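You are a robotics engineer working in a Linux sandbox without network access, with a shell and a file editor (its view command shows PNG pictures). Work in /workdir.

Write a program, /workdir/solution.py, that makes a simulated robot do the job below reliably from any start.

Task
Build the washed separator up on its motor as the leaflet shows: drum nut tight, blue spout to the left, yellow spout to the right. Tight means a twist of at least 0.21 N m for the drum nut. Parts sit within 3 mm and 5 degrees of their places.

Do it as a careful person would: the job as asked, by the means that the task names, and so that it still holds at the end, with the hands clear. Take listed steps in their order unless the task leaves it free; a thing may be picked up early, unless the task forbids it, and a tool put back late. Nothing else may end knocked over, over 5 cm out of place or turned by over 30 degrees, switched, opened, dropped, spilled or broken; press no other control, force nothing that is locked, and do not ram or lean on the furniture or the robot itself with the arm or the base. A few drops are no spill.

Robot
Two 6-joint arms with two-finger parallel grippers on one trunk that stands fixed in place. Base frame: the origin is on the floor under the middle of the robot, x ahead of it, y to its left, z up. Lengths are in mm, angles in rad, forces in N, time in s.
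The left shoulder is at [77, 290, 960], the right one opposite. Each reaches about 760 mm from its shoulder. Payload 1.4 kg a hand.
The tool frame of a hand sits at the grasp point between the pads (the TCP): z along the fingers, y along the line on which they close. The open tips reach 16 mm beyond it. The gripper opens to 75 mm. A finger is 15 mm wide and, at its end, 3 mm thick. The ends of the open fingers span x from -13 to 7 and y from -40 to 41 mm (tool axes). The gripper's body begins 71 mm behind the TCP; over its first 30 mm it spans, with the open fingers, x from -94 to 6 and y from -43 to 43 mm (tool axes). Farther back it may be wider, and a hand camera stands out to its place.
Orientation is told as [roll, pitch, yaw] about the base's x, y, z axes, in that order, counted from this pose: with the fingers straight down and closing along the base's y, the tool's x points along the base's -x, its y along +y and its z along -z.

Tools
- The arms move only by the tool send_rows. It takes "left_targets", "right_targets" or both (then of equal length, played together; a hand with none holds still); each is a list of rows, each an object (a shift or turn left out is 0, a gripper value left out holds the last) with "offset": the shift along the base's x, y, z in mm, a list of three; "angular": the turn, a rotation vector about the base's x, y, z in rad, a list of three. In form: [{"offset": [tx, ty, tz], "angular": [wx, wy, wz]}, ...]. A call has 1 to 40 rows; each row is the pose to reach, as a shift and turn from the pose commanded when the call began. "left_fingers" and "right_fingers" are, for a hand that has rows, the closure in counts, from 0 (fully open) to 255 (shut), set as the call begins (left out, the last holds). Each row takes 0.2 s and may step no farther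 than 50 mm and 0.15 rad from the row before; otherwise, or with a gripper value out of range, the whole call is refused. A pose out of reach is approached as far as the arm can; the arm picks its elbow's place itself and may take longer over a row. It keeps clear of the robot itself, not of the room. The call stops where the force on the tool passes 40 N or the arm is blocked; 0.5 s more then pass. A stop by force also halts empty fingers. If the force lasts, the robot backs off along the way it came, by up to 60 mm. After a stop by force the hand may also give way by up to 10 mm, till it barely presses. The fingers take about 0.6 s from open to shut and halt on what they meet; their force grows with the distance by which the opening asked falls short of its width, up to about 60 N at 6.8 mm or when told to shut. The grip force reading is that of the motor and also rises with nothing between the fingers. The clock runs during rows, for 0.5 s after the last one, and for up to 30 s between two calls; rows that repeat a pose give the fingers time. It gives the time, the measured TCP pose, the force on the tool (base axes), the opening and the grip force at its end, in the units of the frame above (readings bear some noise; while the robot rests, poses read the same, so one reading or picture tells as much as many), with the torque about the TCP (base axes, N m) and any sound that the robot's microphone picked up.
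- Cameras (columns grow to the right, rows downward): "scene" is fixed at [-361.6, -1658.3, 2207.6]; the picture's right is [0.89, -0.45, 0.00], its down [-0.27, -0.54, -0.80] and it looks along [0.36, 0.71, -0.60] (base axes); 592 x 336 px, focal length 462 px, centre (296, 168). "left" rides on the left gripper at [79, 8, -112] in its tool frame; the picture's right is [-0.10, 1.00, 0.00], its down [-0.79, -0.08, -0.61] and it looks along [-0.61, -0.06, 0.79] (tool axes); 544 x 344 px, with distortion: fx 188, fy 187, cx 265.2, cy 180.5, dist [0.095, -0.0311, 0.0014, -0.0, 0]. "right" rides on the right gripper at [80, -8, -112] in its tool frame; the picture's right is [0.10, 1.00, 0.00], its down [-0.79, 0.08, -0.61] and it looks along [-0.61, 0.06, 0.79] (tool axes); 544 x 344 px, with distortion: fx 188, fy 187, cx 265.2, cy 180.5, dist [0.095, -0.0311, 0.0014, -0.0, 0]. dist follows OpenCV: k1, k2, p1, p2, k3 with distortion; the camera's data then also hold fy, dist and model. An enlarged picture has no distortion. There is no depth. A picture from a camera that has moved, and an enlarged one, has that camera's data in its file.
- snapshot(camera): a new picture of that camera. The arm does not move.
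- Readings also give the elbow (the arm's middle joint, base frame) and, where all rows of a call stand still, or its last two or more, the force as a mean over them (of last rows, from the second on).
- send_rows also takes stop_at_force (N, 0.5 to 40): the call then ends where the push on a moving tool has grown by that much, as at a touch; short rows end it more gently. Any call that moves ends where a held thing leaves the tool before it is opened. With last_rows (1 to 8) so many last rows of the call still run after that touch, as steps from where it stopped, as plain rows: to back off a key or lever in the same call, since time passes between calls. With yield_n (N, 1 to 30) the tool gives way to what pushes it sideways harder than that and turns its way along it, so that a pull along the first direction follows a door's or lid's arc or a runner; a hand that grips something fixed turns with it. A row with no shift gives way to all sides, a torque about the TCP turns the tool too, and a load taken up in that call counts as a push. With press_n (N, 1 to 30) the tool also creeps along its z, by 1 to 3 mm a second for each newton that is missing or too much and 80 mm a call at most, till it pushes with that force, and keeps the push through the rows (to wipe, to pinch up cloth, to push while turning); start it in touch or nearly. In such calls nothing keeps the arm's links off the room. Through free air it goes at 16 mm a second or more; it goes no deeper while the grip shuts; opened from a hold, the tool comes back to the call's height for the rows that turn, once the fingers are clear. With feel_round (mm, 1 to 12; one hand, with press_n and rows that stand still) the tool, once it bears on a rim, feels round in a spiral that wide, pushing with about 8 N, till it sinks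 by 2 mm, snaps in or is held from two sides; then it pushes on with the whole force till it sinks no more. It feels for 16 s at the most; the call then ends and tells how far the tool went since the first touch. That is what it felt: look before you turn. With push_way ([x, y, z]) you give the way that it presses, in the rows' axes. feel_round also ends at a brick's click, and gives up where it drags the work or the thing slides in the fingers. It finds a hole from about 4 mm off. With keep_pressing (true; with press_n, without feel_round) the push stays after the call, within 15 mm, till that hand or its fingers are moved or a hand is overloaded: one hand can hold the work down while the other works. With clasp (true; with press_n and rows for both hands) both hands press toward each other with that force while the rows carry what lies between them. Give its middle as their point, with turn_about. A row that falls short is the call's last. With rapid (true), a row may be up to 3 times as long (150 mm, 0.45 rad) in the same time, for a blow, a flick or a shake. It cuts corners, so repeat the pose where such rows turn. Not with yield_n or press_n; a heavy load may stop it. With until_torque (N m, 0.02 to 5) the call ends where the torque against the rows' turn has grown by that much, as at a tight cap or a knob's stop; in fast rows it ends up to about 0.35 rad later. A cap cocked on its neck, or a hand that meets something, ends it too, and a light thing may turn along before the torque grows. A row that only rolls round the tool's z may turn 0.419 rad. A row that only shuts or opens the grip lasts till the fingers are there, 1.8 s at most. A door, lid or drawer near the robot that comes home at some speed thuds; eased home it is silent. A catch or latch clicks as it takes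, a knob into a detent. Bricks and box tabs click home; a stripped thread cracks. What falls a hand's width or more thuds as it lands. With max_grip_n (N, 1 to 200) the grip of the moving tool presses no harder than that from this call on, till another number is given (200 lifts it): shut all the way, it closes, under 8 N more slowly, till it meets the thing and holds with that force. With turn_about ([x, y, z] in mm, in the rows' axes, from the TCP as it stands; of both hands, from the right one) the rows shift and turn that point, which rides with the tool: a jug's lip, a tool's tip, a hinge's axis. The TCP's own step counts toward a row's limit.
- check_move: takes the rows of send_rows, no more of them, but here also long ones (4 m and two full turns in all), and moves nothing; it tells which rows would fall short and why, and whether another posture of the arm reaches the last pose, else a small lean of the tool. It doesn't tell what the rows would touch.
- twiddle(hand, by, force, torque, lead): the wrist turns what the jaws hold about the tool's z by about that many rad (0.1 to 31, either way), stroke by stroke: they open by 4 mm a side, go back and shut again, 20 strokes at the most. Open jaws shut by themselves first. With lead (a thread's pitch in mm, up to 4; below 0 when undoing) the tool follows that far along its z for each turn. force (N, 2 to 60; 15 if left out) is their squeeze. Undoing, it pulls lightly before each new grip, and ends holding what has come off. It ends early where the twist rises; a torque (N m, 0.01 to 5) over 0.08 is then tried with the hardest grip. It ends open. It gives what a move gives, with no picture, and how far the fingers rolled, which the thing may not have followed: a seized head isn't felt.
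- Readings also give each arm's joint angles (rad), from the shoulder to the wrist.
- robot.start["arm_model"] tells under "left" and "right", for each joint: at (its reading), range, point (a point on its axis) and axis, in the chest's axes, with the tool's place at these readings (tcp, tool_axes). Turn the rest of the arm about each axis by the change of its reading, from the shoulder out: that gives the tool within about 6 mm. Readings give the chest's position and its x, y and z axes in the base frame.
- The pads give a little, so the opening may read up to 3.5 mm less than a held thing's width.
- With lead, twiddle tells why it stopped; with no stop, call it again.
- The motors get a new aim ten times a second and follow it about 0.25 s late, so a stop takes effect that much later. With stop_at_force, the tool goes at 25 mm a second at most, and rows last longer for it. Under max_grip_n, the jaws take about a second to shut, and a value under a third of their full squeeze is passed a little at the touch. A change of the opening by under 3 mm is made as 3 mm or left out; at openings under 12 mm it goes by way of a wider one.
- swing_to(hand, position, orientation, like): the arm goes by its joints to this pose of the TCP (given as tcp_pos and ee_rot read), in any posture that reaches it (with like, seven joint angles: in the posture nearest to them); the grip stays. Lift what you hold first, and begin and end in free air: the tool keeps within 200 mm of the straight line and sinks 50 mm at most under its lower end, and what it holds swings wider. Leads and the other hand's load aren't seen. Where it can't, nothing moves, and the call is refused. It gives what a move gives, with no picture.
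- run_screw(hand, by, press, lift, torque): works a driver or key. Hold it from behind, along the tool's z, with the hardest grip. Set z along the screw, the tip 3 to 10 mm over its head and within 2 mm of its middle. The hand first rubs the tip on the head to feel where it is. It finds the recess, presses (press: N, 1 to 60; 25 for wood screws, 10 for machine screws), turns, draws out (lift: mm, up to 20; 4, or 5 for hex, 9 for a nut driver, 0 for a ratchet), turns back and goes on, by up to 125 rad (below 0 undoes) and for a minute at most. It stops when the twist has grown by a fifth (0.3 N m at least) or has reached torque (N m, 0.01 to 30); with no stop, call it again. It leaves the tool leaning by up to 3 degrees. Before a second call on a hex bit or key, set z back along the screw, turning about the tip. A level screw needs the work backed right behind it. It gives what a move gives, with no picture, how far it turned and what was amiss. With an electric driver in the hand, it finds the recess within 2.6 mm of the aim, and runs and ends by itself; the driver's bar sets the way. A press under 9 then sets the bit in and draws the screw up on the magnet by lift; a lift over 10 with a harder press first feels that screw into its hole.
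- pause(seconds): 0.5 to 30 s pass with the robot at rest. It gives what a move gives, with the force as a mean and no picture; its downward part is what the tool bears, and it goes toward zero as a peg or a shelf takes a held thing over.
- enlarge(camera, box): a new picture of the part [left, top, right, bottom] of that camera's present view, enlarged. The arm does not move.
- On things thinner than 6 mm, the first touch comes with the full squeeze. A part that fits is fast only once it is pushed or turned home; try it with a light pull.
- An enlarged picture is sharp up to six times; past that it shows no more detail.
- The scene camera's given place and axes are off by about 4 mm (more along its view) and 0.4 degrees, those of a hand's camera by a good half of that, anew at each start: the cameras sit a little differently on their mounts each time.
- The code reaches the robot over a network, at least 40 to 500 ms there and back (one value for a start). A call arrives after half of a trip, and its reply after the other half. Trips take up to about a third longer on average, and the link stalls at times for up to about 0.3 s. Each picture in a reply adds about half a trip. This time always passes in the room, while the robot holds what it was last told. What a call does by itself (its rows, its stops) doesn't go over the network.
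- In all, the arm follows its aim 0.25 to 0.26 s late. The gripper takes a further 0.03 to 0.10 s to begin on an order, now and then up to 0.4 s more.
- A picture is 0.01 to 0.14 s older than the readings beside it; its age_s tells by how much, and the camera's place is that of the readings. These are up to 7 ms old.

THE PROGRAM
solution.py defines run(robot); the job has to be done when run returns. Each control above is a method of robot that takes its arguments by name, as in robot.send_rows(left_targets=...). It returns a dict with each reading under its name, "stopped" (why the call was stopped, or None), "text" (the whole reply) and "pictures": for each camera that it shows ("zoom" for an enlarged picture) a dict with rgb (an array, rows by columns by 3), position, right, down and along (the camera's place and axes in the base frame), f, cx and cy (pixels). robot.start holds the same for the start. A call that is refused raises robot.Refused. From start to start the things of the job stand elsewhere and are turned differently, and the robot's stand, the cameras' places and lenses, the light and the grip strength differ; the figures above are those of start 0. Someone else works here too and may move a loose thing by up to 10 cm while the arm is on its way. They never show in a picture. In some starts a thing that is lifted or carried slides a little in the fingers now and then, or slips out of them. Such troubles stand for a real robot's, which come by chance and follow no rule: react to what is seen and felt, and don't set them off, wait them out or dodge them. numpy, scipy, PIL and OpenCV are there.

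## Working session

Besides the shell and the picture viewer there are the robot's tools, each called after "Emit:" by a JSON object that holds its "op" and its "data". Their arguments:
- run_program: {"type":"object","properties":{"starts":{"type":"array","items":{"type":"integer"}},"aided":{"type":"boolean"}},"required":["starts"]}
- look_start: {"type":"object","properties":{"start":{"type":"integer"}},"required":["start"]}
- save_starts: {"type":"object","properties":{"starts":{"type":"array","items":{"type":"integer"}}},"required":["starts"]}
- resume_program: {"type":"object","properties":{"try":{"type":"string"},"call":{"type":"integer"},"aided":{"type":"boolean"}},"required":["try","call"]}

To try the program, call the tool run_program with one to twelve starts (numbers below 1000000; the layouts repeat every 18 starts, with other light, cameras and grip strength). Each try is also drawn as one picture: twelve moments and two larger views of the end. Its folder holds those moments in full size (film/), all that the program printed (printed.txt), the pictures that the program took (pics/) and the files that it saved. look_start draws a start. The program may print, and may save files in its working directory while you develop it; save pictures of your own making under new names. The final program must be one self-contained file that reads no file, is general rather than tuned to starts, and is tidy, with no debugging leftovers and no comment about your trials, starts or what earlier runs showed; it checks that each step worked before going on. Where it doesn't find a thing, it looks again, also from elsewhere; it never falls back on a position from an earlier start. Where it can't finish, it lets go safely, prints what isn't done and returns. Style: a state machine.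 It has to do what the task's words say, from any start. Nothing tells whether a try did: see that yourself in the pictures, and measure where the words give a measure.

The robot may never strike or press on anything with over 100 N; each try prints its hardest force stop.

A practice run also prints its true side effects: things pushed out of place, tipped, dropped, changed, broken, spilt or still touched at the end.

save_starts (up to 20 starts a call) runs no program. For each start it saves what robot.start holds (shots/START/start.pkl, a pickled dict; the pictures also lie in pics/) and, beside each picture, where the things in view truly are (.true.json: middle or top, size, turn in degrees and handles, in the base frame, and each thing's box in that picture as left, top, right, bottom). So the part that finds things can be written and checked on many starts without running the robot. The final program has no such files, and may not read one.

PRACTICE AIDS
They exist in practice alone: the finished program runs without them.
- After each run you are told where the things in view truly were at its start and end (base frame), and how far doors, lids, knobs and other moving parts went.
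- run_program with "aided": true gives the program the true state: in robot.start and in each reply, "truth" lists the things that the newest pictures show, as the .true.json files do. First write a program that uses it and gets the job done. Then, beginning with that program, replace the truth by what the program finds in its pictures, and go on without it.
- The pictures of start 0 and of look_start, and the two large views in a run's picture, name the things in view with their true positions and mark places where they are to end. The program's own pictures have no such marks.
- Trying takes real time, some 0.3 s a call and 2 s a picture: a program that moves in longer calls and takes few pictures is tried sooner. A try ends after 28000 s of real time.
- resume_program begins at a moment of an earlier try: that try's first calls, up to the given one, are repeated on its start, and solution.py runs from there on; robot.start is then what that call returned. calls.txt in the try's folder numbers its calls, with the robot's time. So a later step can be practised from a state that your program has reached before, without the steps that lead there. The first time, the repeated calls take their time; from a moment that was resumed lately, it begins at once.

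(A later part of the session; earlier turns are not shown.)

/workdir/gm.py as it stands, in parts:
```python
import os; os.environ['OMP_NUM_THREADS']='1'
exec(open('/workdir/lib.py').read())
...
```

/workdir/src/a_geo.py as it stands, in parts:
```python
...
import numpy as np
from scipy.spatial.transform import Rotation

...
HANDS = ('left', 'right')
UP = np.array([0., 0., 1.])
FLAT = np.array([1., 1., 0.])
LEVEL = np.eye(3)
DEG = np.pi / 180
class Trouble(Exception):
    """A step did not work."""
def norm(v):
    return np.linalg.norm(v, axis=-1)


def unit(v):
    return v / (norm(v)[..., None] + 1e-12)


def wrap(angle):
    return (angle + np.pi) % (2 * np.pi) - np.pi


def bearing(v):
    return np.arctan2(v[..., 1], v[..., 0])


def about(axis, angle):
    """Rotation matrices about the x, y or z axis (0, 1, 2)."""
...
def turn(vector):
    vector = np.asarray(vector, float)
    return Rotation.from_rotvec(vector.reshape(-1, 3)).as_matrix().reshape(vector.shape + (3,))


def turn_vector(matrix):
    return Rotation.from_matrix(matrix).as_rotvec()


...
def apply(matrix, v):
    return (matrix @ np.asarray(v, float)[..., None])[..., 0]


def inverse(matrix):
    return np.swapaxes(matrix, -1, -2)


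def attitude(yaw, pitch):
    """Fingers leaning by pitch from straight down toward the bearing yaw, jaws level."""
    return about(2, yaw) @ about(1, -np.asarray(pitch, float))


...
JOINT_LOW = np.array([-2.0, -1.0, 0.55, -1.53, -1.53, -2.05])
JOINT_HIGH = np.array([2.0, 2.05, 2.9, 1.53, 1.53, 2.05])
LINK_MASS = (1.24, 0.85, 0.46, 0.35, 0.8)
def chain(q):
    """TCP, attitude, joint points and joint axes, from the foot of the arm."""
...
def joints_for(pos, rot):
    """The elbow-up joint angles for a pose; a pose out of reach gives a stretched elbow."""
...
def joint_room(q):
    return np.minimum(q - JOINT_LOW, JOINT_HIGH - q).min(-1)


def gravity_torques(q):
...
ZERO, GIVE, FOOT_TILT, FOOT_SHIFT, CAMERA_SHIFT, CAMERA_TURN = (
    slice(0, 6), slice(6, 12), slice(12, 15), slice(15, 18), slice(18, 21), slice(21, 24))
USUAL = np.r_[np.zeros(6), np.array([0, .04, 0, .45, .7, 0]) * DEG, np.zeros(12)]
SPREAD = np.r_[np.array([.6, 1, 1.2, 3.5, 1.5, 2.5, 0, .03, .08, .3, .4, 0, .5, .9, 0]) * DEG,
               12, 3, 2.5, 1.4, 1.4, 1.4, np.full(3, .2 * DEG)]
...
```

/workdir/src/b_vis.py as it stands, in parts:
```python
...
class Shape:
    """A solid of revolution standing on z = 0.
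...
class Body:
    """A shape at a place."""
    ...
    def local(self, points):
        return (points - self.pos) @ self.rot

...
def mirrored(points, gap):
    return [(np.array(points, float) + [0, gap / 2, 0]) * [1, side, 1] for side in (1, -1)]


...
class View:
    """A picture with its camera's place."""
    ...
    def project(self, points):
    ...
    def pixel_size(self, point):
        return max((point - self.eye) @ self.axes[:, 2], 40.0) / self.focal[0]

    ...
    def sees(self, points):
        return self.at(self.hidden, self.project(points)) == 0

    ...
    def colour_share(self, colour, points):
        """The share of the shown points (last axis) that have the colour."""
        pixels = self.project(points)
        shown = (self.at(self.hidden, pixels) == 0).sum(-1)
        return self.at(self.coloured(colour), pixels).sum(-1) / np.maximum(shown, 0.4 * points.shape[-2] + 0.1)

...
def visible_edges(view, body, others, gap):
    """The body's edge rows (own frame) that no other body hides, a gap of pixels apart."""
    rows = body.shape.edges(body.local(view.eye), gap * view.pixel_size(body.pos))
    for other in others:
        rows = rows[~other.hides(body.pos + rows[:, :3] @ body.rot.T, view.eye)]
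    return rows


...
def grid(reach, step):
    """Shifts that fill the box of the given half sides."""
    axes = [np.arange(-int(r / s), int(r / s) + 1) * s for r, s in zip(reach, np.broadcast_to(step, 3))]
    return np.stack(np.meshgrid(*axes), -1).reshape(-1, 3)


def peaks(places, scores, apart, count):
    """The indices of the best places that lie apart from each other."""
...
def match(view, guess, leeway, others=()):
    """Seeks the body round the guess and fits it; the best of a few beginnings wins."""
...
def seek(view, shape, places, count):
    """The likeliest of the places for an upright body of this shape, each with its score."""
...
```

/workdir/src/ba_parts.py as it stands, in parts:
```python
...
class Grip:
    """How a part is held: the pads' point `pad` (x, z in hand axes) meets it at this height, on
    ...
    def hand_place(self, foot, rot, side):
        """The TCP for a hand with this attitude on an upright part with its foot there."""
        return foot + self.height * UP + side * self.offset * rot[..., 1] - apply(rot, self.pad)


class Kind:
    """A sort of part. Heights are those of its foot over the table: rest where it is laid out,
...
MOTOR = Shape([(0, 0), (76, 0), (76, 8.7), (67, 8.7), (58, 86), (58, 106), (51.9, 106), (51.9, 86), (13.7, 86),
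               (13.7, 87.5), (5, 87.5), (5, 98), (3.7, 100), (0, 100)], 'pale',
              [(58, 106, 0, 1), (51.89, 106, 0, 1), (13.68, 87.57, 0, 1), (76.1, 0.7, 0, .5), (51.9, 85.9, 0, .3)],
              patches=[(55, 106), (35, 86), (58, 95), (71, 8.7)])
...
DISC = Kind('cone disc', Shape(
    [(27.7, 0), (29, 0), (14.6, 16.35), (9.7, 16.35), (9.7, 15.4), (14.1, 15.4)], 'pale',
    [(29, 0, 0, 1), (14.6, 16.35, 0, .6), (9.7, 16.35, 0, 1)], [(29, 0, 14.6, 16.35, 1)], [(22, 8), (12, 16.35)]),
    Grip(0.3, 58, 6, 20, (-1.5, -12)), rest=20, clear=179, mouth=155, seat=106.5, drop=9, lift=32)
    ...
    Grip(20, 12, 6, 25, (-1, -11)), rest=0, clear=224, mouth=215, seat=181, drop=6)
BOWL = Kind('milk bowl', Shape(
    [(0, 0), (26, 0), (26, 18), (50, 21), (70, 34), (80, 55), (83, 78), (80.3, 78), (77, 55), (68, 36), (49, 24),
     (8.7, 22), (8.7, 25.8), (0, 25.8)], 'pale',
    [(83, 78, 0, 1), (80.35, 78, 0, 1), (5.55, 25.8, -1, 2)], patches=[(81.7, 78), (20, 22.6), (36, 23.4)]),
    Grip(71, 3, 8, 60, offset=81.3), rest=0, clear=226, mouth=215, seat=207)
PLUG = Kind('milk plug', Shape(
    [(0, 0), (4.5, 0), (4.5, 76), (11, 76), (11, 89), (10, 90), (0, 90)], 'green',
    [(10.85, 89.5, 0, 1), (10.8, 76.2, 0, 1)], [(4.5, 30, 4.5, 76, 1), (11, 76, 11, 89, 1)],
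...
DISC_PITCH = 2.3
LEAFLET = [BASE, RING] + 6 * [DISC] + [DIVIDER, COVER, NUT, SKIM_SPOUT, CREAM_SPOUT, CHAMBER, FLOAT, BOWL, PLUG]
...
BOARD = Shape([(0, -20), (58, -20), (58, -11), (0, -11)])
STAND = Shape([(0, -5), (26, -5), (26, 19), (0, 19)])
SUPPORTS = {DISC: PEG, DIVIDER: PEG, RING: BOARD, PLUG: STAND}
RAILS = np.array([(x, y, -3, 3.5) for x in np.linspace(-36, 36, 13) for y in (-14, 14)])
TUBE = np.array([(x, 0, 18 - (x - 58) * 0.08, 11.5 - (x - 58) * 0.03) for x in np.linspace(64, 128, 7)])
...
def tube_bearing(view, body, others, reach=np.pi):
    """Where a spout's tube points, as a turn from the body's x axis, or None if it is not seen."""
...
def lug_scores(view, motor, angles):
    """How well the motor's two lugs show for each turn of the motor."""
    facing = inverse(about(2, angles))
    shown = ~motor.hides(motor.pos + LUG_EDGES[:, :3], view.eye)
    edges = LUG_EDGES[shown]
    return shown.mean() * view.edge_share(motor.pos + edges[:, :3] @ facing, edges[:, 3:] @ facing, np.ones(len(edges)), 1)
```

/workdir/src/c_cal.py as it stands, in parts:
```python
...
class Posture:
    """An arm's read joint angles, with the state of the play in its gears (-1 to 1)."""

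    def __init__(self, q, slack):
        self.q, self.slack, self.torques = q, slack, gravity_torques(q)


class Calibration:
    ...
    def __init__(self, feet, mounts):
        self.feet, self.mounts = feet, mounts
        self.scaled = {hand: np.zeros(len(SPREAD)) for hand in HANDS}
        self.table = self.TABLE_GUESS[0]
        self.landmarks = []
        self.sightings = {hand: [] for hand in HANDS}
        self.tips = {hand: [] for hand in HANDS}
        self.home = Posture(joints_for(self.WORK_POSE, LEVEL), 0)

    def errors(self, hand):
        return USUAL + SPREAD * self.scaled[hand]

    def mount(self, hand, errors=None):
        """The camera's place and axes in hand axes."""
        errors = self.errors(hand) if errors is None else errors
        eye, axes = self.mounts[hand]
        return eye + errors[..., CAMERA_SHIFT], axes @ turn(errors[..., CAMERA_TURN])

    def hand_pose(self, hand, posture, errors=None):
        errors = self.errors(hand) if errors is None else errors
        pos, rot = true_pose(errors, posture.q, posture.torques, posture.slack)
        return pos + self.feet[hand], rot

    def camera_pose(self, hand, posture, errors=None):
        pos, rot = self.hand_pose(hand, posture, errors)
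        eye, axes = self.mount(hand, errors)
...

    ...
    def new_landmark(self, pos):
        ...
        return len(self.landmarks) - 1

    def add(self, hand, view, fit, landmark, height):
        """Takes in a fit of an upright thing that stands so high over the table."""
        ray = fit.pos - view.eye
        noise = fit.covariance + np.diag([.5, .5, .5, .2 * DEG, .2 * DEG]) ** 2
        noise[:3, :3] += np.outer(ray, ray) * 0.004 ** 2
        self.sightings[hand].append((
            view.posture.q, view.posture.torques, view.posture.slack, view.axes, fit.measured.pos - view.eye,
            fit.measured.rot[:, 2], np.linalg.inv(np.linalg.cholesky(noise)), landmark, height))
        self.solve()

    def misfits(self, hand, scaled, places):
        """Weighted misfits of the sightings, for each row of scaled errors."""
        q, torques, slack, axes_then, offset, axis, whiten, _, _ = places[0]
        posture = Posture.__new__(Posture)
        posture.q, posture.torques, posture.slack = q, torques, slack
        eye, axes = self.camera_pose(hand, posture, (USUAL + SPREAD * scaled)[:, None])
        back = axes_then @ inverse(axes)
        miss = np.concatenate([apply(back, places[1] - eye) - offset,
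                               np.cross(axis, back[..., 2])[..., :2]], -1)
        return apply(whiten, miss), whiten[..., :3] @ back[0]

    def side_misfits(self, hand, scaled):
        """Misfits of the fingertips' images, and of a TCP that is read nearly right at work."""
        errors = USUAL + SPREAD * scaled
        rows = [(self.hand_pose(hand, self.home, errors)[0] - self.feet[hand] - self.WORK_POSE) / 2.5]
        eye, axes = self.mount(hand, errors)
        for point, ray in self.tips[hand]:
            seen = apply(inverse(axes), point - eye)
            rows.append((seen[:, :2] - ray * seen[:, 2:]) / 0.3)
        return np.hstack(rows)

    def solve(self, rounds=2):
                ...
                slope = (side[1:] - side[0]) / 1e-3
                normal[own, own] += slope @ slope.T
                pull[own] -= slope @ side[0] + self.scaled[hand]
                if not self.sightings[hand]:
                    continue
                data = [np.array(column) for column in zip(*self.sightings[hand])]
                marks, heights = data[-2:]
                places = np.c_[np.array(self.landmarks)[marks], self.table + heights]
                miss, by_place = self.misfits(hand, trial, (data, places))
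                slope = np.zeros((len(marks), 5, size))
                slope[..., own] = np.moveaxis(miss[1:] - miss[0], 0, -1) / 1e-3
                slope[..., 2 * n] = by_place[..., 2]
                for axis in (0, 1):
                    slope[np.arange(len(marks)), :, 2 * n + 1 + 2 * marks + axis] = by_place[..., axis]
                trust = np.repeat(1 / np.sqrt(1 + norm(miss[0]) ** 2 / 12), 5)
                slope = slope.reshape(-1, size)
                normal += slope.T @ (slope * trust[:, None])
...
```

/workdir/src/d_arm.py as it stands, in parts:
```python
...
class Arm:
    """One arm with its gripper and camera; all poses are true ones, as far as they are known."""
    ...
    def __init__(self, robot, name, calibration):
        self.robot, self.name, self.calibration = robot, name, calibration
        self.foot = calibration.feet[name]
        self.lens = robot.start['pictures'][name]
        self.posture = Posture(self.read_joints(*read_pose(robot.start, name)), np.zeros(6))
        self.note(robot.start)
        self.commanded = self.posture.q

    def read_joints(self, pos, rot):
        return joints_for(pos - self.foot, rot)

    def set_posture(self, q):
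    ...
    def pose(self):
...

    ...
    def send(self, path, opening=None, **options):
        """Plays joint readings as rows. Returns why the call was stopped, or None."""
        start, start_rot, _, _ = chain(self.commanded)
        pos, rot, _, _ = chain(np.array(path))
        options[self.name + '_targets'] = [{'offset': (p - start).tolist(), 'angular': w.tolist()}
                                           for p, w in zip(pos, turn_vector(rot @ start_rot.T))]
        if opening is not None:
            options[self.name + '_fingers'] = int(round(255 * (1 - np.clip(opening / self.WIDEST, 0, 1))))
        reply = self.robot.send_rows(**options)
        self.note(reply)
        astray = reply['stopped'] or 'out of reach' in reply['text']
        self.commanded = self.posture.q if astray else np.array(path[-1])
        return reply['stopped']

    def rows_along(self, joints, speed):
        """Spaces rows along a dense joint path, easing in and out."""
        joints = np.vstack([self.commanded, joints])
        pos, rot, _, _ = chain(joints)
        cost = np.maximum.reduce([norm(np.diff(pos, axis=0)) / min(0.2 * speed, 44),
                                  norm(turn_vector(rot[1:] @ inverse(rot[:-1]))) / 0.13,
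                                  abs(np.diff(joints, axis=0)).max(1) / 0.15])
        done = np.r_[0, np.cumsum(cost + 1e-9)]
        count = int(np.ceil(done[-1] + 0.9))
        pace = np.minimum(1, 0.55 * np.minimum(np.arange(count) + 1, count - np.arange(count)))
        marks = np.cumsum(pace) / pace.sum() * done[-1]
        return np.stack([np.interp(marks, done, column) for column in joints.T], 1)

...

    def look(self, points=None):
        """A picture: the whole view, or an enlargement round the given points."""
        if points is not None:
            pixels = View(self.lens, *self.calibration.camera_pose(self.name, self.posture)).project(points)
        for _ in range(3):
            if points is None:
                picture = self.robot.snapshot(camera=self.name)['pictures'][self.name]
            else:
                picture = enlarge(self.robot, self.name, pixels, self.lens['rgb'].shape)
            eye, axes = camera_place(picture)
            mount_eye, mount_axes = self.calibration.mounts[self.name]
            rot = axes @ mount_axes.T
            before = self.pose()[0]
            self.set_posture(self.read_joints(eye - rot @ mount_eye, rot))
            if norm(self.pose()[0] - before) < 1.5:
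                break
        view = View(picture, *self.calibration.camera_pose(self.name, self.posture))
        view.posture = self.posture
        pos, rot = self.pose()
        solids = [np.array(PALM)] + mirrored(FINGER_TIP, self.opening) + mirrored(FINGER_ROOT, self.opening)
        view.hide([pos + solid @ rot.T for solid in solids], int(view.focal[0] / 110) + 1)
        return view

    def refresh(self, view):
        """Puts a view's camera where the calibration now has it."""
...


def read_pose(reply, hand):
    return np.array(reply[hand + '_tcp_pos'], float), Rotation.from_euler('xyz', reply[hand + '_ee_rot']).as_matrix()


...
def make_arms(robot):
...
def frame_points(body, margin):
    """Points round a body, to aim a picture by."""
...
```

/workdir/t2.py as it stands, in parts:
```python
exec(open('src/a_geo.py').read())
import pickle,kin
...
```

```bash
cd /workdir && python3 - <<'EOF'
s=open('src/ba_parts.py').read()
a=s.index("BOWL = Kind("); b=s.index("PLUG = Kind(")
s=s[:a]+'''BOWL = Kind('milk bowl', Shape(
    [(6, 0), (30, 0), (30, 12), (58, 15), (73, 26), (81, 50), (83, 76), (85.6, 76.5), (85.6, 78), (81.5, 78), (79, 50),
     (71, 28), (57, 18), (9.5, 15), (9.5, 26.5), (6, 26.5)], 'pale',
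    [(85.65, 78, 1, .7), (81.5, 78, 0, 1), (6, 26.5, -1, 1.5), (9.5, 26.5, 0, .7)],
    patches=[(83.5, 78), (20, 16), (36, 17)]),
    Grip(70, 3, 10, 60, offset=80.5), rest=0, clear=226, mouth=215, seat=207)
'''+s[b:]
open('src/ba_parts.py','w').write(s)

s=open('src/a_geo.py').read()
s=s.replace("JOINT_HIGH = np.array([2.0, 2.05, 2.9,","JOINT_HIGH = np.array([2.0, 2.05, 2.75,")
open('src/a_geo.py','w').write(s)

s=open('src/c_cal.py').read()
s=s.replace('''    def __init__(self, q, slack):
        self.q, self.slack, self.torques = q, slack, gravity_torques(q)''','''    def __init__(self, q, slack=0):
        self.q, self.slack, self.torques = q, slack, gravity_torques(q)''')
s=s.replace('''            view.posture.q, view.posture.torques, view.posture.slack, view.axes, fit.measured.pos - view.eye,
            fit.measured.rot[:, 2], np.linalg.inv(np.linalg.cholesky(noise)), landmark, height))
        self.solve()
''','''            view.posture.q, view.posture.slack, view.axes, fit.measured.pos - view.eye,
            fit.measured.rot[:, 2], np.linalg.inv(np.linalg.cholesky(noise)), landmark, height))

    def place(self, landmark, height):
        return np.r_[self.landmarks[landmark], self.table + height]
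''')
a=s.index("    def misfits("); b=s.index("    def side_misfits")
s=s[:a]+'''    def misfits(self, hand, scaled, sightings, places):
        """Weighted misfits of the sightings for each row of scaled errors, and their slopes by place."""
        q, slack, axes_then, offset, axis, whiten = sightings
        eye, axes = self.camera_pose(hand, Posture(q, slack), (USUAL + SPREAD * scaled)[:, None])
        back = axes_then @ inverse(axes)
        miss = np.concatenate([apply(back, places - eye) - offset, np.cross(axis, back[..., 2])[..., :2]], -1)
        return apply(whiten, miss), whiten[..., :3] @ back[0]

'''+s[b:]
s=s.replace("self.misfits(hand, trial, (data, places))","self.misfits(hand, trial, data[:-2], places)")
s=s.replace("joints_for(self.WORK_POSE, LEVEL), 0)","joints_for(self.WORK_POSE, LEVEL))")
open('src/c_cal.py','w').write(s)

s=open('src/d_arm.py').read()
s=s.replace('''        self.commanded = self.posture.q

    def read_joints''','''        self.commanded = self.posture.q
        self.lead = np.zeros(6)
        self.trim = np.zeros(6)

    def read_joints''')
s=s.replace('''        self.commanded = self.posture.q if astray else np.array(path[-1])
''','''        self.commanded = np.array(path[-1])
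        if astray:
            self.commanded, self.lead, self.trim = self.posture.q, np.zeros(6), np.zeros(6)
''')
a=s.index("    def rows_along("); b=s.index("    def look(")
s=s[:a]+'''    def aim(self):
        """The joint readings at which the arm is meant to be."""
        return self.commanded - self.lead - self.trim

    def rows_along(self, joints, speed):
        """Spaces rows along a dense joint path, easing in and out."""
        joints = np.vstack([self.aim(), joints])
        pos, rot, _, _ = chain(joints)
        cost = np.maximum.reduce([norm(np.diff(pos, axis=0)) / min(0.2 * speed, 42),
                                  norm(turn_vector(rot[1:] @ inverse(rot[:-1]))) / 0.115,
                                  abs(np.diff(joints, axis=0)).max(1) / 0.15])
        done = np.r_[0, np.cumsum(cost + 1e-9)]
        count = int(np.ceil(done[-1] + 0.9))
        pace = np.minimum(1, 0.55 * np.minimum(np.arange(count) + 1, count - np.arange(count)))
        marks = np.cumsum(pace) / pace.sum() * done[-1]
        return np.stack([np.interp(marks, done, column) for column in joints.T], 1)

    def follow(self, joints, speed=210, **options):
        """Moves through a dense path of joint readings, leading each joint by its friction."""
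        rows = self.rows_along(joints, speed)
        steps = np.diff(np.vstack([self.aim(), rows]), axis=0)
        for first in range(0, len(rows), 39):
            path = []
            for row, step in zip(rows[first:first + 39], steps[first:]):
                self.lead = np.clip(self.lead + 5 * step, -self.FRICTION_LAG, self.FRICTION_LAG)
                path.append(row + self.lead + self.trim)
            stopped = self.send(path + path[-1:], **options)
            if stopped:
                return stopped
        return None

    def trace(self, pos, rot, speed, **options):
        """Moves through a dense list of poses."""
        joints = self.joints(pos, rot)
        if joint_room(joints[-1]) < -0.02:
            raise Trouble('a pose is out of reach')
        return self.follow(joints, speed, **options)

    def move(self, pos, rot, speed=120, **options):
        """Moves in a straight line."""
        start, start_rot = self.calibration.hand_pose(self.name, Posture(self.aim()))
        twist = turn_vector(rot @ start_rot.T)
        t = np.linspace(0, 1, int(max(norm(pos - start) / 5, norm(twist) / 0.03)) + 2)[1:, None]
        return self.trace(start + t * (pos - start), turn(t * twist) @ start_rot, speed, **options)

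    def settle(self, pos, tolerance=0.7, tries=3):
        """Nudges the hand against its friction till the readings put it at the place."""
        for _ in range(tries):
            now, rot = self.pose()
            miss = pos - now
            if norm(miss * [1, 1, 0.5]) < tolerance:
                return
            nudge = self.joints(now + miss * min(1, 6 / norm(miss)), rot) - self.joints(now, rot)
            self.trim = self.trim + nudge
            self.send([self.commanded + nudge] * 2)

    def grip(self, opening, force=None):
        options = {} if force is None else {'max_grip_n': force}
        return self.send([self.commanded], opening, **options)

'''+s[b:]
s=s.replace('''        view.posture = self.posture
''','''        view.posture, view.hand = self.posture, self.name
''')
s=s.replace('''def read_pose(''','''def sight_fingers(arm):
    """Finds the open fingertips against something pale, to learn how the camera sits on the hand."""
    pos, rot = arm.pose()
    tips = np.array([point for point, in mirrored([FINGER_POINT], arm.opening)])
    view = arm.look(pos + (tips[:, None] + grid([9, 9, 9], 9)).reshape(-1, 3) @ rot.T)
    pos, rot = arm.pose()
    grey = np.log(view.image.mean(2) + 20)
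    shifts = grid([3.5, 3.5, 0], 0.1)[:, :2] / view.pixel_size(pos)
    found = []
    for tip, solid in zip(tips, mirrored(FINGER_TIP, arm.opening)):
        corners = cv2.convexHull(view.project(pos + solid @ rot.T).astype(np.float32))[:, 0]
        point = view.project(pos + rot @ tip)
        sides = np.roll(corners, -1, 0) - corners
        line = np.vstack([corner + np.arange(0, 1, 1.5 / norm(side))[:, None] * side
                          for corner, side in zip(corners, sides)])
        line = line[norm(line - point) < 11 / view.pixel_size(pos)]
        outward = unit(line - point - 8 / view.pixel_size(pos) * unit(corners.mean(0) - point))
        step = (view.at(grey, line + 2 * outward + shifts[:, None])
                - view.at(grey, line - 2 * outward + shifts[:, None])).mean(1)
        if step.max() > 0.15:
            found.append((tip, (point + shifts[step.argmax()] - view.centre) / view.focal))
    _, axes = arm.calibration.mount(arm.name)
    for tip, ray in found:
        seen = axes.T @ rot.T @ view.axes @ np.r_[ray, 1]
        arm.calibration.tips[arm.name].append((tip, seen[:2] / seen[2]))
    return len(found)


def read_pose(''')
open('src/d_arm.py','w').write(s)
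EOF
cat > src/e_plan.py <<'EOF'


# ---------------------------------------------------------------- the things on the table, and ways among them

# Spheres that cover the robot: x, y, z in hand axes and radius. A finger's count from its pad.
FINGER_SPHERES = np.array([(-4.5, 1.5, -14, 2), (4, 1.5, -14, 2), (-4.5, 2, -6, 2.5), (9, 2, -6, 2.5),
                           (-3.5, 3, 5, 3.5), (17, 2.5, 5, 3.5), (-2, 5, 18, 5), (24, 4, 18, 5), (2, 9, 35, 9),
                           (34, 7, 35, 8), (6, 13, 54, 13), (44, 10, 54, 12), (20, 12, 72, 14), (70, 10, 72, 14)])
BODY_SPHERES = np.array([(x, y, 86, 20) for x in (12, 45, 78) for y in (-26, 0, 26)]
                        + [(44, 0, 122, 38), (44, 0, 165, 42), (-10, 0, 130, 16), (-45, 0, 130, 16), (-88, 0, 124, 32)])
TIP_SPHERES = 6


def carried(spheres, pos, rot):
    """Spheres (x, y, z, radius) of a frame at these poses."""
    points = pos[..., None, :] + spheres[:, :3] @ inverse(rot)
    return np.concatenate([points, np.broadcast_to(spheres[:, 3:], points.shape[:-1] + (1,))], -1)


def arm_spheres(arm, q, opening, load=()):
    """Spheres round the arm at these joint readings: the fingers' tips first, the load last."""
    fingers = np.stack([(FINGER_SPHERES + [0, opening / 2, 0, 0]) * [1, side, 1, 1] for side in (1, -1)], 1)
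    pos, rot = arm.calibration.hand_pose(arm.name, Posture(q))
    _, _, (_, shoulder, elbow, cuff, wrist, _), _ = chain(q)
    links = np.stack([(wrist + cuff) / 2, (shoulder + elbow) / 2]
                     + [cuff + t * (elbow - cuff) for t in np.linspace(0, 1, 5)], -2) + arm.foot
    return np.concatenate([carried(np.vstack([fingers.reshape(-1, 4), BODY_SPHERES]), pos, rot),
                           np.concatenate([links, np.full(links.shape[:-1] + (1,), 48)], -1),
                           carried(np.reshape(load, (-1, 4)), pos, rot)], -2)


class Part:
    """One of the things to be built in. Its body is None while its place is not known."""

    def __init__(self, kind, seat):
        self.kind, self.seat = kind, seat
        self.body = self.landmark = self.hold = None
        self.height = kind.rest
        self.placed = False

    def spheres(self):
        """Spheres along its outline, in its own frame."""
        shape = self.kind.shape
        corners = cv2.approxPolyDP(shape.profile.astype(np.float32), 2, True)[:, 0]
        rings = [np.c_[r * np.cos(a), r * np.sin(a), z + 0 * a, 1 + 0 * a] for r, z in corners
                 for a in [np.linspace(0, 2 * np.pi, int(r / 3) + 4, endpoint=False)]]
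        return np.vstack(rings + ([TUBE] if self.kind.tube else []))


class Scene:
    """All that is known to stand on the table."""
    PEDESTAL = Shape([(0, -70), (90, -70), (90, 60), (0, 60)])

    def __init__(self, calibration, arms):
        self.calibration, self.arms = calibration, arms
        self.motor = None
        self.parts = [Part(kind, kind.seat + DISC_PITCH * (kind is DISC) * LEAFLET[:k].count(DISC))
                      for k, kind in enumerate(LEAFLET)]
        self.supports = []
        self.rails = np.zeros((0, 4))
        self.unknown_height = 125.0

    def bodies(self, but=None):
        return [self.motor] * (self.motor is not None) + [
            part.body for part in self.parts if part.body is not None and part is not but]

    def gaps(self, arm, spheres, but=None, own=None):
        """How far each sphere is from everything else, the other arm included."""
        points = spheres[..., :3]
        gap = np.minimum(points[..., 2] - self.calibration.table - self.unknown_height, Shape.BORDER + spheres[..., 3])
        low, high = points.reshape(-1, 3).min(0), points.reshape(-1, 3).max(0)
        pedestals = [Body(self.PEDESTAL, other.foot) for other in self.arms.values()]
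        for body in self.bodies(but) + self.supports + pedestals:
            middle = body.point((body.shape.top + body.shape.bottom) / 2)
            extent = np.array([body.shape.radius] * 2 + [(body.shape.top - body.shape.bottom) / 2]) + Shape.BORDER
            if (middle + extent > low).all() and (middle - extent < high).all():
                near = (abs(points - middle) < extent).all(-1) & (spheres[..., 3] < Shape.BORDER)
                if body is own:
                    near[..., :2 * TIP_SPHERES] = False
                gap[near] = np.minimum(gap[near], body.shape.distance(body.local(points[near])))
        groups = [self.rails] + [arm_spheres(other, other.posture.q, other.opening)[2 * TIP_SPHERES:] + [0, 0, 0, 15]
                                 for other in self.arms.values() if other is not arm]
        groups += [carried(TUBE, part.body.pos, part.body.rot) for part in self.parts
                   if part.kind.tube and part.body is not None and part is not but]
        for group in groups:
            if len(group):
                reach = group[:, 3].max() + 70
                near = ((points > group[:, :3].min(0) - reach) & (points < group[:, :3].max(0) + reach)).all(-1)
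                apart = cdist(points[near], group[:, :3]) - group[:, 3]
                gap[near] = np.minimum(gap[near], apart.min(1))
        return gap - spheres[..., 3]

    def pose_costs(self, arm, pos, rot, opening, but=None, own=None):
        """What speaks against each pose: little room for the joints or round the hand."""
        q = arm.joints(pos, rot)
        room = joint_room(q)
        costs = np.full(room.shape, np.inf)
        k = room > 0.03
        if k.any():
            spheres = arm_spheres(arm, q[k], opening)
            tips = np.arange(spheres.shape[1]) < 2 * TIP_SPHERES
            gap = self.gaps(arm, spheres, but, own)
            ease = np.where(tips, gap / 3, (gap - 2) / np.clip(1.3 * spheres[..., 3], 6, 22)).min(1)
            costs[k] = np.where(ease > 0, 2 * np.maximum(0, 1 - ease) ** 2 + 2 * np.maximum(0, 1 - room[k] / 0.3) ** 2,
                                np.inf)
        return costs

    def route(self, arm, goal, opening, part=None):
        """A dense joint path to the goal that keeps clear of things, with the part that is held."""
        load = () if part is None else carried(part.spheres(), *part.hold)
        nodes = [arm.aim(), goal]
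        for q in list(nodes):
            pos, rot = self.calibration.hand_pose(arm.name, Posture(q))
            inward = unit((arm.foot - pos) * FLAT)
            for rise, back in ((35, 0), (70, 0), (70, 60), (110, 0), (110, 70), (160, 0), (160, 80), (160, 160),
                               (220, 0), (220, 100), (220, 200), (290, 100), (290, 220)):
                tilts = turn(np.outer([0, 0.15, 0.3, 0.45], np.cross(UP, inward))) @ rot
                options = arm.joints(pos + rise * UP + back * inward, tilts)
                nodes += list(options[joint_room(options) > 0.05][:1])
        nodes = np.array(nodes)

        def gaps(path):
            return self.gaps(arm, arm_spheres(arm, path, opening, load))

        def stretch(i, j):
            count = int(max(lengths[i, j] / 9, 3))
            return np.linspace(nodes[i], nodes[j], count)

        places = np.stack([chain(nodes)[0], chain(nodes)[2][4]], 1)
        lengths = np.maximum(norm(places[:, None] - places).max(-1), 150 * abs(nodes[:, None] - nodes).max(-1))
        at_ends = gaps(nodes[:2]).min(-1)
        for margin in (22, 14, 8):
            costs, checked = lengths + 25, set()
            while True:
                total, before = dijkstra(costs, indices=0, return_predecessors=True)
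                if not np.isfinite(total[1]):
                    break
                way = [1]
                while way[0] != 0:
                    way.insert(0, before[way[0]])
                legs = list(zip(way, way[1:]))
                for leg in [leg for leg in legs if leg not in checked]:
                    path = stretch(*leg)
                    from_ends = norm(chain(path)[0][:, None] - places[:2, 0])
                    wanted = np.minimum(margin, (at_ends - 2.5 + 0.012 * margin * from_ends).min(1))
                    checked.add(leg)
                    if (gaps(path).min(-1) < wanted).any():
                        costs[leg] = np.inf
                        break
                else:
                    return np.vstack([stretch(*leg) for leg in legs])
        raise Trouble('there is no clear way')


class Plan:
    """How a part goes from where it is to a goal: by which arm, held how, turned which way."""
    PITCHES = np.arange(0, 1.1, 0.07)
    YAWS = np.linspace(-np.pi, np.pi, 48, endpoint=False)
    BACK = 55.0

    def __init__(self, scene, part, goal):
        self.scene, self.part = scene, part
        self.sides = np.array([1, -1] if part.kind.grip.offset else [0])
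        take = self.costs(part.body, [part.kind.lift])
        put = self.costs(goal, [0.4 * (part.kind.clear - part.seat), part.kind.clear - part.seat], part.kind.drop)
        best = self.join(take, put)
        self.goal, self.final = goal, True
        if best[0] > 5:
            detour = min(self.detours(take, put), key=lambda way: way[0], default=(np.inf,))
            if detour[0] + 3 < best[0]:
                _, best, self.goal = detour
                self.final = False
        if not np.isfinite(best[0]):
            raise Trouble('no grip on the %s is in reach' % part.kind.name)
        self.cost, hand, side, pitch, take_yaw, put_yaw = best
        self.arm, self.side = scene.arms[HANDS[hand]], self.sides[side]
        self.take_rot = attitude(self.yaw(part.body) + self.YAWS[take_yaw], self.PITCHES[pitch])
        self.put_rot = attitude(self.yaw(self.goal) + self.YAWS[put_yaw], self.PITCHES[pitch])

    def yaw(self, body):
        return bearing(body.rot[:, 0]) if self.part.kind.tube else 0.0

    def costs(self, body, lifts, drop=0.0, bare=False):
        """The costs of having the hand on the part there, by hand, side, pitch and yaw from the part's."""
        scene, part, grip = self.scene, self.part, self.part.kind.grip
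        yaws = self.yaw(body) + self.YAWS
        rot = attitude(yaws[None], self.PITCHES[:, None])
        pos = grip.hand_place(body.pos, rot, self.sides[:, None, None, None]) + drop * UP
        rot = np.broadcast_to(rot, pos.shape + (3,))
        kept, part.body = part.body, None if bare else body
        table = []
        for arm in scene.arms.values():
            aside = wrap(yaws - bearing(body.pos - arm.foot))
            costs = np.broadcast_to(np.where(abs(aside) < 1.7, 0.4 * aside ** 2 + 1.2 * self.PITCHES[:, None], np.inf),
                                    pos.shape[:-1]).copy()
            worst = np.zeros(costs.shape)
            stations = [(pos + lift * UP, grip.width, part) for lift in lifts]
            for place, opening, but in stations + [(pos, grip.opening, None), (pos + self.BACK * rot[..., 2], grip.opening, None)]:
                k = np.isfinite(costs + worst)
                if k.any():
                    worst[k] = np.maximum(worst[k], scene.pose_costs(arm, place[k], rot[k], opening, but, part.body))
            table.append(costs + worst)
        part.body = kept
        return np.array(table)

    def join(self, take, put):
        """The cheapest pairing: cost, hand, side, pitch, and the yaws for taking and putting."""
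        if self.part.kind.tube:
            total = take + put
            k = np.unravel_index(total.argmin(), total.shape)
            return total[k], *k, k[-1]
        total = take.min(-1) + put.min(-1)
        k = np.unravel_index(total.argmin(), total.shape)
        return total[k], *k, take[k].argmin(), put[k].argmin()

    def detours(self, take, put):
        """Ways by a free spot of the table, where the part changes hands or is gripped anew."""
        scene, part = self.scene, self.part
        spots = scene.area[scene.area[:, 0] < scene.motor.pos[0] - 20]
        spots = np.c_[spots, np.full(len(spots), scene.calibration.table)]
        outline = part.spheres()
        ring = outline[:len(outline) - len(TUBE) * bool(part.kind.tube)]
        anyone = scene.arms[HANDS[0]]

        def room(spheres, pos, rot):
            raised = carried(spheres, pos, rot)
            kept, scene.unknown_height = scene.unknown_height, -100.0
            gaps = scene.gaps(anyone, raised, part).min(-1)
            scene.unknown_height = kept
            return gaps

        free = room(ring, spots, LEVEL)
        merit = np.where(free > 14, np.minimum(free, 35) - 0.05 * norm(spots - scene.motor.pos), -np.inf)
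        for k in peaks(spots, merit, 55, 12):
            there = self.costs(Body(part.kind.shape, spots[k]), [40], bare=True)
            for n in range(0, len(self.YAWS), 2) if part.kind.tube else [0]:
                rot = about(2, n * 2 * np.pi / len(self.YAWS))
                if part.kind.tube and room(TUBE, spots[k], rot) < 14:
                    continue
                turned = np.roll(there, -n, -1)
                first = self.join(take, turned)
                yield first[0] + 1.3 * self.join(turned, put)[0], first, Body(part.kind.shape, spots[k], rot)
EOF
sed -i 's/^from scipy.spatial.transform import Rotation/from scipy.sparse.csgraph import dijkstra\nfrom scipy.spatial import Delaunay\nfrom scipy.spatial.distance import cdist\nfrom scipy.spatial.transform import Rotation/' src/a_geo.py
cat > src/f_find.py <<'EOF'


# ---------------------------------------------------------------- looking for things

class Eyes:
    """Finds and measures things with the hands' cameras, and learns the arms' errors from them."""
    # Where to look over the table from: bearing (toward the other arm), reach, height and pitch.
    POSTS = ((0.5, 390, 1010, 0.2), (0.6, 270, 990, -0.1), (-0.35, 270, 990, -0.1), (-0.4, 400, 1010, 0.25),
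             (0.05, 420, 980, 0.2), (0.95, 360, 1000, 0.1), (-0.85, 350, 1000, 0.1))
    REST = (-0.6, 300, 1030, 0.3)

    def __init__(self, scene):
        self.scene, self.calibration, self.arms = scene, scene.calibration, scene.arms
        self.motor_mark = None
        self.motor_views = []
        self.support_marks = []

    def travel(self, arm, pos, rot, opening=None, part=None):
        """Takes the hand to a pose by a clear way, with the other arm at rest."""
        for other in self.arms.values():
            if other is not arm:
                self.rest(other)
        self.go(arm, arm.joints(pos, rot), opening, part)

    def go(self, arm, goal, opening=None, part=None):
        if joint_room(goal) < 0:
            raise Trouble('a pose is out of reach')
        for _ in range(3):
            path = self.scene.route(arm, goal, max(arm.opening, opening or 0), part)
            stopped = arm.follow(path, opening=opening)
            if not stopped or norm(chain(goal)[0] - chain(arm.posture.q)[0]) < 6:
                return
            if part is not None and arm.opening < part.kind.grip.width - 5:
                break
        raise Trouble('the arm was stopped: %s' % stopped)

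    def post_pose(self, arm, post):
        heading, reach, height, pitch = post
        yaw = -np.sign(arm.foot[1]) * heading
        return arm.foot * FLAT + about(2, yaw) @ [reach, 0, height], attitude(yaw, pitch)

    def rest(self, arm):
        pos, rot = self.post_pose(arm, self.REST)
        if norm(arm.pose()[0] - pos) > 60:
            self.go(arm, arm.joints(pos, rot))

    def face(self, arm, point, distance, yaw=0.0, pitch=0.2, above=0.25, opening=None):
        """Brings the camera this far from the point, as near to the wanted attitude as there is room for."""
        yaws, pitches, distances = (a.ravel() for a in np.meshgrid(
            np.arange(-1.2, 1.21, 0.15), np.arange(-0.2, 1.01, 0.1), distance + np.array([0, 35, 80, 140])))
        rot = attitude(bearing(point - arm.foot) + yaws, pitches)
        eye = self.calibration.mount(arm.name)[0]
        sight = about(1, above) @ unit([0, 0, -16] - eye)
        pos = point - distances[:, None] * (rot @ sight) - rot @ eye
        costs = (self.scene.pose_costs(arm, pos, rot, opening or arm.opening) + 2 * (yaws - yaw) ** 2
                 + 3 * (pitches - pitch) ** 2 + (distances - distance) / 100)
        if not np.isfinite(costs.min()):
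            raise Trouble('there is no place to look from')
        self.travel(arm, pos[costs.argmin()], rot[costs.argmin()], opening)

    def examine(self, arm, guess, leeway, but=None, also=()):
        """An enlarged picture of a body and the fit to it."""
        view = arm.look(np.vstack([frame_points(guess, 5 + 2 * leeway[0]), *also]))
        return view, match(view, guess, leeway, self.occluders(guess, but))

    def occluders(self, body, but):
        return [other for other in self.scene.bodies(but) if other is not body]

    def learn(self):
        """Solves the calibration anew and moves the known things with it."""
        table = self.calibration.table
        self.calibration.solve()
        scene = self.scene
        scene.motor.pos = self.calibration.place(self.motor_mark, 0)
        for part in scene.parts:
            if part.body is not None and part.landmark is not None:
                part.body.pos = self.calibration.place(part.landmark, part.height)
            elif part.body is not None:
                part.body.pos[2] += self.calibration.table - table
        for body, (landmark, height) in zip(scene.supports, self.support_marks):
            body.pos = self.calibration.place(landmark, height)

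    def find_motor(self, arm):
        """The first sight of the motor, while the camera may still be many degrees off."""
        places = grid([230, 420, 0], 7) + [520, 0, self.calibration.table]
        for post in self.POSTS:
            self.travel(arm, *self.post_pose(arm, post), opening=Arm.WIDEST)
            view = arm.look()
            pos, rot = arm.pose()
            eye, axes, found = view.eye, view.axes, []
            for error in np.array([0, -4, 4, -8, 8, -12, 12]) * DEG:
                tilt = turn(error * rot[:, 1])
                view.eye, view.axes = pos + tilt @ (eye - pos), tilt @ axes
                found += [(match(view, Body(MOTOR, place), (5, 5, 12, 0.05)), view.eye, view.axes)
                          for _, place in seek(view, MOTOR, places, 2)]
            found.sort(key=lambda entry: -entry[0].support * min(entry[0].count, 120))
            for rough, eye_then, axes_then in found[:3]:
                back = axes @ axes_then.T
                guess = Body(MOTOR, eye + back @ (rough.pos - eye_then), back @ rough.rot)
                close, fit = self.examine(arm, guess, (2, 2, 4, 0.02))
                if fit.support > 0.62 and fit.count > 100 and self.has_label(close, fit):
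                    if self.motor_mark is None:
                        self.motor_mark = self.calibration.new_landmark(fit.pos)
                        self.scene.motor = Body(MOTOR, fit.pos)
                    self.calibration.add(arm.name, close, fit, self.motor_mark, 0)
                    self.calibration.solve(4)
                    return self.learn()
        raise Trouble('the motor is not to be seen')

    @staticmethod
    def has_label(view, motor):
        a, z = (v.ravel() for v in np.meshgrid(np.linspace(2.5, 3.8, 14), (38, 46, 55)))
        return view.colour_share('red', motor.pos + np.c_[63 * np.cos(a), 63 * np.sin(a), z] @ motor.rot.T) > 0.12

    def study_motor(self, arm):
        """Sights the motor from several sides, and the fingertips against it."""
        scene = self.scene
        for distance, yaw, pitch in ((300, 0.6, 0.25), (280, 0, 0.7), (290, -0.6, 0.35)):
            self.face(arm, scene.motor.point(60), distance, yaw, pitch, 0.3)
            view, fit = self.examine(arm, scene.motor, (6, 6, 5, 0.02))
            if fit.support > 0.55:
                self.calibration.add(arm.name, view, fit, self.motor_mark, 0)
                self.motor_views.append((view, fit))
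                self.learn()
        for yaw in (0, 0.4, -0.4):
            self.face(arm, scene.motor.point(90), 230, yaw, 0.3, 0, opening=36)
            if sight_fingers(arm) == 2:
                break
        self.learn()

    def read_motor_turn(self):
        angles = np.arange(-30, 30.1, 0.25) * DEG
        scores = sum(lug_scores(view, fit, angles) for view, fit in self.motor_views)
        self.scene.motor.rot = about(2, angles[np.argmax(scores)])

    def places_for(self, kind, height):
        """Where on the table a part of this kind may be, given what is known to stand there."""
        places = grid([330, 800, 0], np.clip(kind.shape.radius / 7, 3, 6)) + [470, 0, self.calibration.table + height]
        for body in self.scene.bodies():
            places = places[norm((places - body.pos) * FLAT) > 0.8 * (min(body.shape.radius, 60) + kind.shape.radius)]
        return places

    def recognise(self, arm, view, parts, heights=None):
        """Seeks the parts in a whole view, and takes a closer look at what seems to be one."""
        for kind in dict.fromkeys(part.kind for part in parts):
            missing = [part for part in parts if part.kind is kind and part.body is None]
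            arm.refresh(view)
            found = []
            for height in (heights or [kind.rest]) if missing else ():
                for _, place in seek(view, kind.shape, self.places_for(kind, height), len(missing) + 3):
                    fit = Fit(view, Body(kind.shape, place), (4, 4, 3, 0.015), self.scene.bodies(), 2.5)
                    rim = frame_points(fit, 0)
                    if fit.support > 0.45 and view.sees(rim).mean() > 0.65:
                        found.append((fit, height))
            found.sort(key=lambda entry: -entry[0].support * entry[0].colour)
            misses = 0
            for rough, height in found:
                if missing and misses < 2 and all(
                        norm((rough.pos - body.pos) * FLAT) > kind.shape.radius for body in self.scene.bodies()):
                    if self.confirm(arm, missing[0], Body(kind.shape, rough.pos), height):
                        missing.pop(0)
                    else:
                        misses += 1

    def confirm(self, arm, part, guess, height):
        kind = part.kind
        also = [guess.pos + 125 * np.array([(1, 0, 0), (-1, 0, 0), (0, 1, 0), (0, -1, 0)])] if kind.tube else []
        view, fit = self.examine(arm, guess, (3, 3, 3, 0.015), part, also)
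        if fit.support < 0.62 or fit.colour < 0.45 or abs(fit.measured.pos[2] - self.calibration.table - height) > 14:
            return False
        rot = LEVEL
        if kind.tube:
            heading = tube_bearing(view, Body(kind.shape, fit.pos), self.scene.bodies(part))
            if heading is None:
                return False
            rot = about(2, heading)
        part.body, part.height = Body(kind.shape, fit.pos, rot), height
        part.landmark = self.calibration.new_landmark(fit.pos)
        self.calibration.add(arm.name, view, fit, part.landmark, height)
        if height == kind.rest and kind in SUPPORTS and self.scene.unknown_height:
            self.scene.supports.append(Body(SUPPORTS[kind], fit.pos))
            self.support_marks.append((part.landmark, height))
        self.learn()
        return True

    def survey(self):
        """Finds the motor and all parts; returns those that are not to be seen."""
        scene = self.scene
        order = sorted(scene.parts, key=lambda part: (part.kind.shape.colour in ('pale', 'black', 'brass'),
                                                      -part.kind.shape.radius))
        for arm in self.arms.values():
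            self.find_motor(arm)
            self.study_motor(arm)
        self.read_motor_turn()
        for posts in (self.POSTS[:4], self.POSTS[4:]):
            for hand in reversed(HANDS):
                for post in posts:
                    if any(part.body is None for part in order):
                        arm = self.arms[hand]
                        self.travel(arm, *self.post_pose(arm, post), opening=Arm.WIDEST)
                        self.recognise(arm, arm.look(), order)
        self.lay_out()
        return [part for part in order if part.body is None]

    def lay_out(self):
        """Works out the rack's rails and the stretch of the table that things have stood on."""
        scene = self.scene
        scene.unknown_height = 0.0
        pegs = np.array([body.pos[:2] for body in scene.supports if body.shape is not STAND])
        steps = (pegs[:, None] - pegs).reshape(-1, 2)
        steps = steps[(norm(steps) > 70) & (norm(steps) < 105)]
        heading = np.angle(np.exp(4j * bearing(steps)).sum()) / 4
        for body in scene.supports:
            if body.shape is BOARD:
                scene.rails = carried(RAILS, body.pos, about(2, heading))
        places = grid([330, 800, 0], 20)[:, :2] + [470, 0]
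        scene.area = places[Delaunay([body.pos[:2] for body in scene.bodies()]).find_simplex(places) >= 0]
EOF
cat > lib.py <<'EOF'
import os; os.environ['OMP_NUM_THREADS']='1'; os.environ['OPENBLAS_NUM_THREADS']='1'
import glob,pickle,sys,time,types
sol=types.ModuleType('sol'); sys.modules['sol']=sol
for _f in sorted(glob.glob(globals().get('SRC','/workdir/src')+'/[a-y]*.py')): exec(compile(open(_f).read(),_f,'exec'),sol.__dict__)
globals().update({k:v for k,v in sol.__dict__.items() if not k.startswith('__')})
cv2.setNumThreads(1)
np.set_printoptions(precision=2,suppress=True,linewidth=200)
def draw(view,bodies,sc=1,others=(),label=''):
    im=(255*(view.rgb[:,:,::-1]/255.)**0.75).astype(np.uint8)
    e=cv2.morphologyEx(view.hidden,cv2.MORPH_GRADIENT,np.ones((2,2),np.uint8))>0; im[e]=(255,120,0)
    if sc!=1: im=cv2.resize(im,None,fx=sc,fy=sc,interpolation=cv2.INTER_CUBIC)
    for k,b in enumerate(bodies):
        rows=visible_edges(view,b,[o for o in list(bodies)+list(others) if o is not b],7)
        for u,v in (view.project(b.pos+rows[:,:3]@b.rot.T)+.5)*sc-.5:
            if abs(u)<3000 and abs(v)<3000: cv2.circle(im,(int(u*16),int(v*16)),12,[(0,255,0),(255,0,255),(0,255,255)][k%3],-1,cv2.LINE_AA,4)
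    cv2.putText(im,label,(3,im.shape[0]-6),0,.45,(0,255,255),1)
    return im
def tile(ims,cols,out='/workdir/v/a.png',sc=1):
    H=max(i.shape[0] for i in ims);W=max(i.shape[1] for i in ims);M=np.zeros(((len(ims)+cols-1)//cols*H,cols*W,3),np.uint8)
    for k,i in enumerate(ims): M[k//cols*H:k//cols*H+i.shape[0],k%cols*W:k%cols*W+i.shape[1]]=i
    cv2.imwrite(out,M if sc==1 else cv2.resize(M,None,fx=sc,fy=sc,interpolation=cv2.INTER_AREA))
NAMED={k:v for k,v in sol.__dict__.items() if isinstance(v,(Kind,Shape))}
NAMED.update({k+'.shape':v.shape for k,v in list(NAMED.items()) if isinstance(v,Kind)}); NAMED['PEDESTAL']=Scene.PEDESTAL
IDS={id(v):k for k,v in NAMED.items()}
def _vstate(self): return {k:v for k,v in self.__dict__.items() if k not in('image','maps')}
def _vset(self,d): self.__dict__.update(d); self.maps={}; self.image=cv2.GaussianBlur(self.rgb.astype(np.float32),(0,0),0.7)
View.__getstate__=_vstate; View.__setstate__=_vset
import gzip
def dump(obj,path,robot=None):
    class P(pickle.Pickler):
        def persistent_id(s,o): return 'robot' if o is robot and o is not None else IDS.get(id(o))
    with gzip.open(path,'wb',compresslevel=1) as f: P(f).dump(obj)
def undump(path,robot=None):
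    class U(pickle.Unpickler):
        def persistent_load(s,k): return robot if k=='robot' else NAMED[k]
    return U(gzip.open(path,'rb')).load()
def sname(shape): return IDS.get(id(shape),'?').split('.')[0]
EOF
cat > dev.py <<'EOF'
# development harness: logs calls, fits and states of a try
exec(open('/workdir/lib.py').read())
import traceback,shutil
LOG=None; VIEWS=[]; R=None
def log(*a):
    print(f'[{R.n} {R.t:.0f}s]',*a,file=LOG,flush=True)
class Spy:
    def __init__(s,robot,n=0): s.r=robot; s.n=n; s.t=0; s.start=robot.start; s.Refused=robot.Refused; s.truth=robot.start.get('truth'); s.seen={}
    def __getattr__(s,name):
        f=getattr(s.r,name)
        def call(**k):
            r=f(**k); s.n+=1; s.t=r.get('time',s.t)
            if r.get('truth'): s.truth=r['truth']
            if name not in('snapshot','enlarge'):
                h='left' if 'left_targets' in k or k.get('hand')=='left' else 'right'
                o={a:b for a,b in k.items() if 'targets' not in a}
                extra=[l for l in r['text'].split('\n') if not l.startswith(('time','left','right','chest'))]
                log('   ',name,h[0],len(k.get(h+'_targets',[])),o or '','->',r[h+'_tcp_pos'],'F',r[h+'_contact_force'],'M',r[h+'_moment'],'open',r[h+'_opening'],r[h+'_gripper_force'],('STOP '+r['stopped']) if r['stopped'] else '',' '.join(extra)[:300] if not s.truth else ' '.join(e for e in extra if 'truth' not in e[:8])[:300])
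            return r
        return call
def flush():
    if VIEWS:
        n,v,fits=VIEWS.pop()
        im=draw(v,[f for f,_,_,_ in fits][-4:],others=(),label=f'{n} '+' '.join(f'{sname(f.shape)} {f.support:.2f}' for f,_,_,_ in fits[-3:]))
        cv2.imwrite(f'v/{n:04d}.jpg',im,[1,88]); dump((v,fits),f'v/{n:04d}.pkl')
def setup(robot,n=0):
    global LOG,R
    LOG=open('log.txt','w'); R=Spy(robot,n); os.makedirs('v',exist_ok=True); os.makedirs('s',exist_ok=True)
    look,mt=Arm.look,sol.match
    def look2(self,points=None):
        flush(); v=look(self,points); VIEWS.append((R.n,v,[])); return v
    def match2(view,guess,leeway,others=()):
        f=mt(view,guess,leeway,others)
        if VIEWS and VIEWS[-1][1] is view: VIEWS[-1][2].append((f,Body(guess.shape,guess.pos,guess.rot),leeway,[Body(o.shape,o.pos,o.rot) for o in others]))
        log('  fit',sname(f.shape),f'sup {f.support:.2f} col {f.colour:.2f} n {f.count:.0f} at',f.pos.round(1),'d',(f.pos-guess.pos).round(1),'tilt',np.degrees(f.rot[:2,2]).round(1),'sd',np.sqrt(np.diag(f.covariance))[:3].round(2))
        return f
    Arm.look=look2; sol.match=match2; sol.log=log
    return R
NAMES={'blue spout':'skim milk spout','yellow spout':'cream spout'}
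def true_foot(T,kind,near):
    c=[t for t in T if t['name']==NAMES.get(kind.name,kind.name)]
    if not c: return None,None
    t=min(c,key=lambda t:norm(np.array(t['centre'][:2])-near[:2])); p=np.array(t['centre'][:2]+[t['foot_top_z'][0]])
    if kind.tube: p=p-39.2*np.array([np.cos(t['yaw']*DEG),np.sin(t['yaw']*DEG),0])
    return p,t
EOF
cat > solution.py <<'EOF'
exec(open('/workdir/dev.py').read())
def run(robot):
    r=setup(robot); cal,arms=make_arms(r); scene=Scene(cal,arms); eyes=Eyes(scene); t0=time.process_time()
    try:
        missing=eyes.survey()
        print('missing',[p.kind.name for p in missing],'table',round(cal.table,1),'motor',scene.motor.pos.round(1),round(bearing(scene.motor.rot[:,0])/DEG,1),'cpu',round(time.process_time()-t0))
        out=[]
        for p in scene.parts:
            if p.body is not None:
                q,t=true_foot(robot.start['truth'],p.kind,p.body.pos)
                if t: out.append(f"{p.kind.name[-4:]}{(p.body.pos-q).round().astype(int).tolist()}".replace(' ','')+(f"{wrap(bearing(p.body.rot[:,0])-t['yaw']*DEG)/DEG:.0f}" if p.kind.tube else ''))
        print(' '.join(out)); print([(cal.errors(h)[CAMERA_SHIFT].round(1),len(cal.tips[h])) for h in HANDS])
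    except Exception: traceback.print_exc(file=sys.stdout)
    flush(); dump(eyes,'s/survey.pkl',r)
EOF
python3 -c "exec(open('dev.py').read())"
```

```text
(no output)
```

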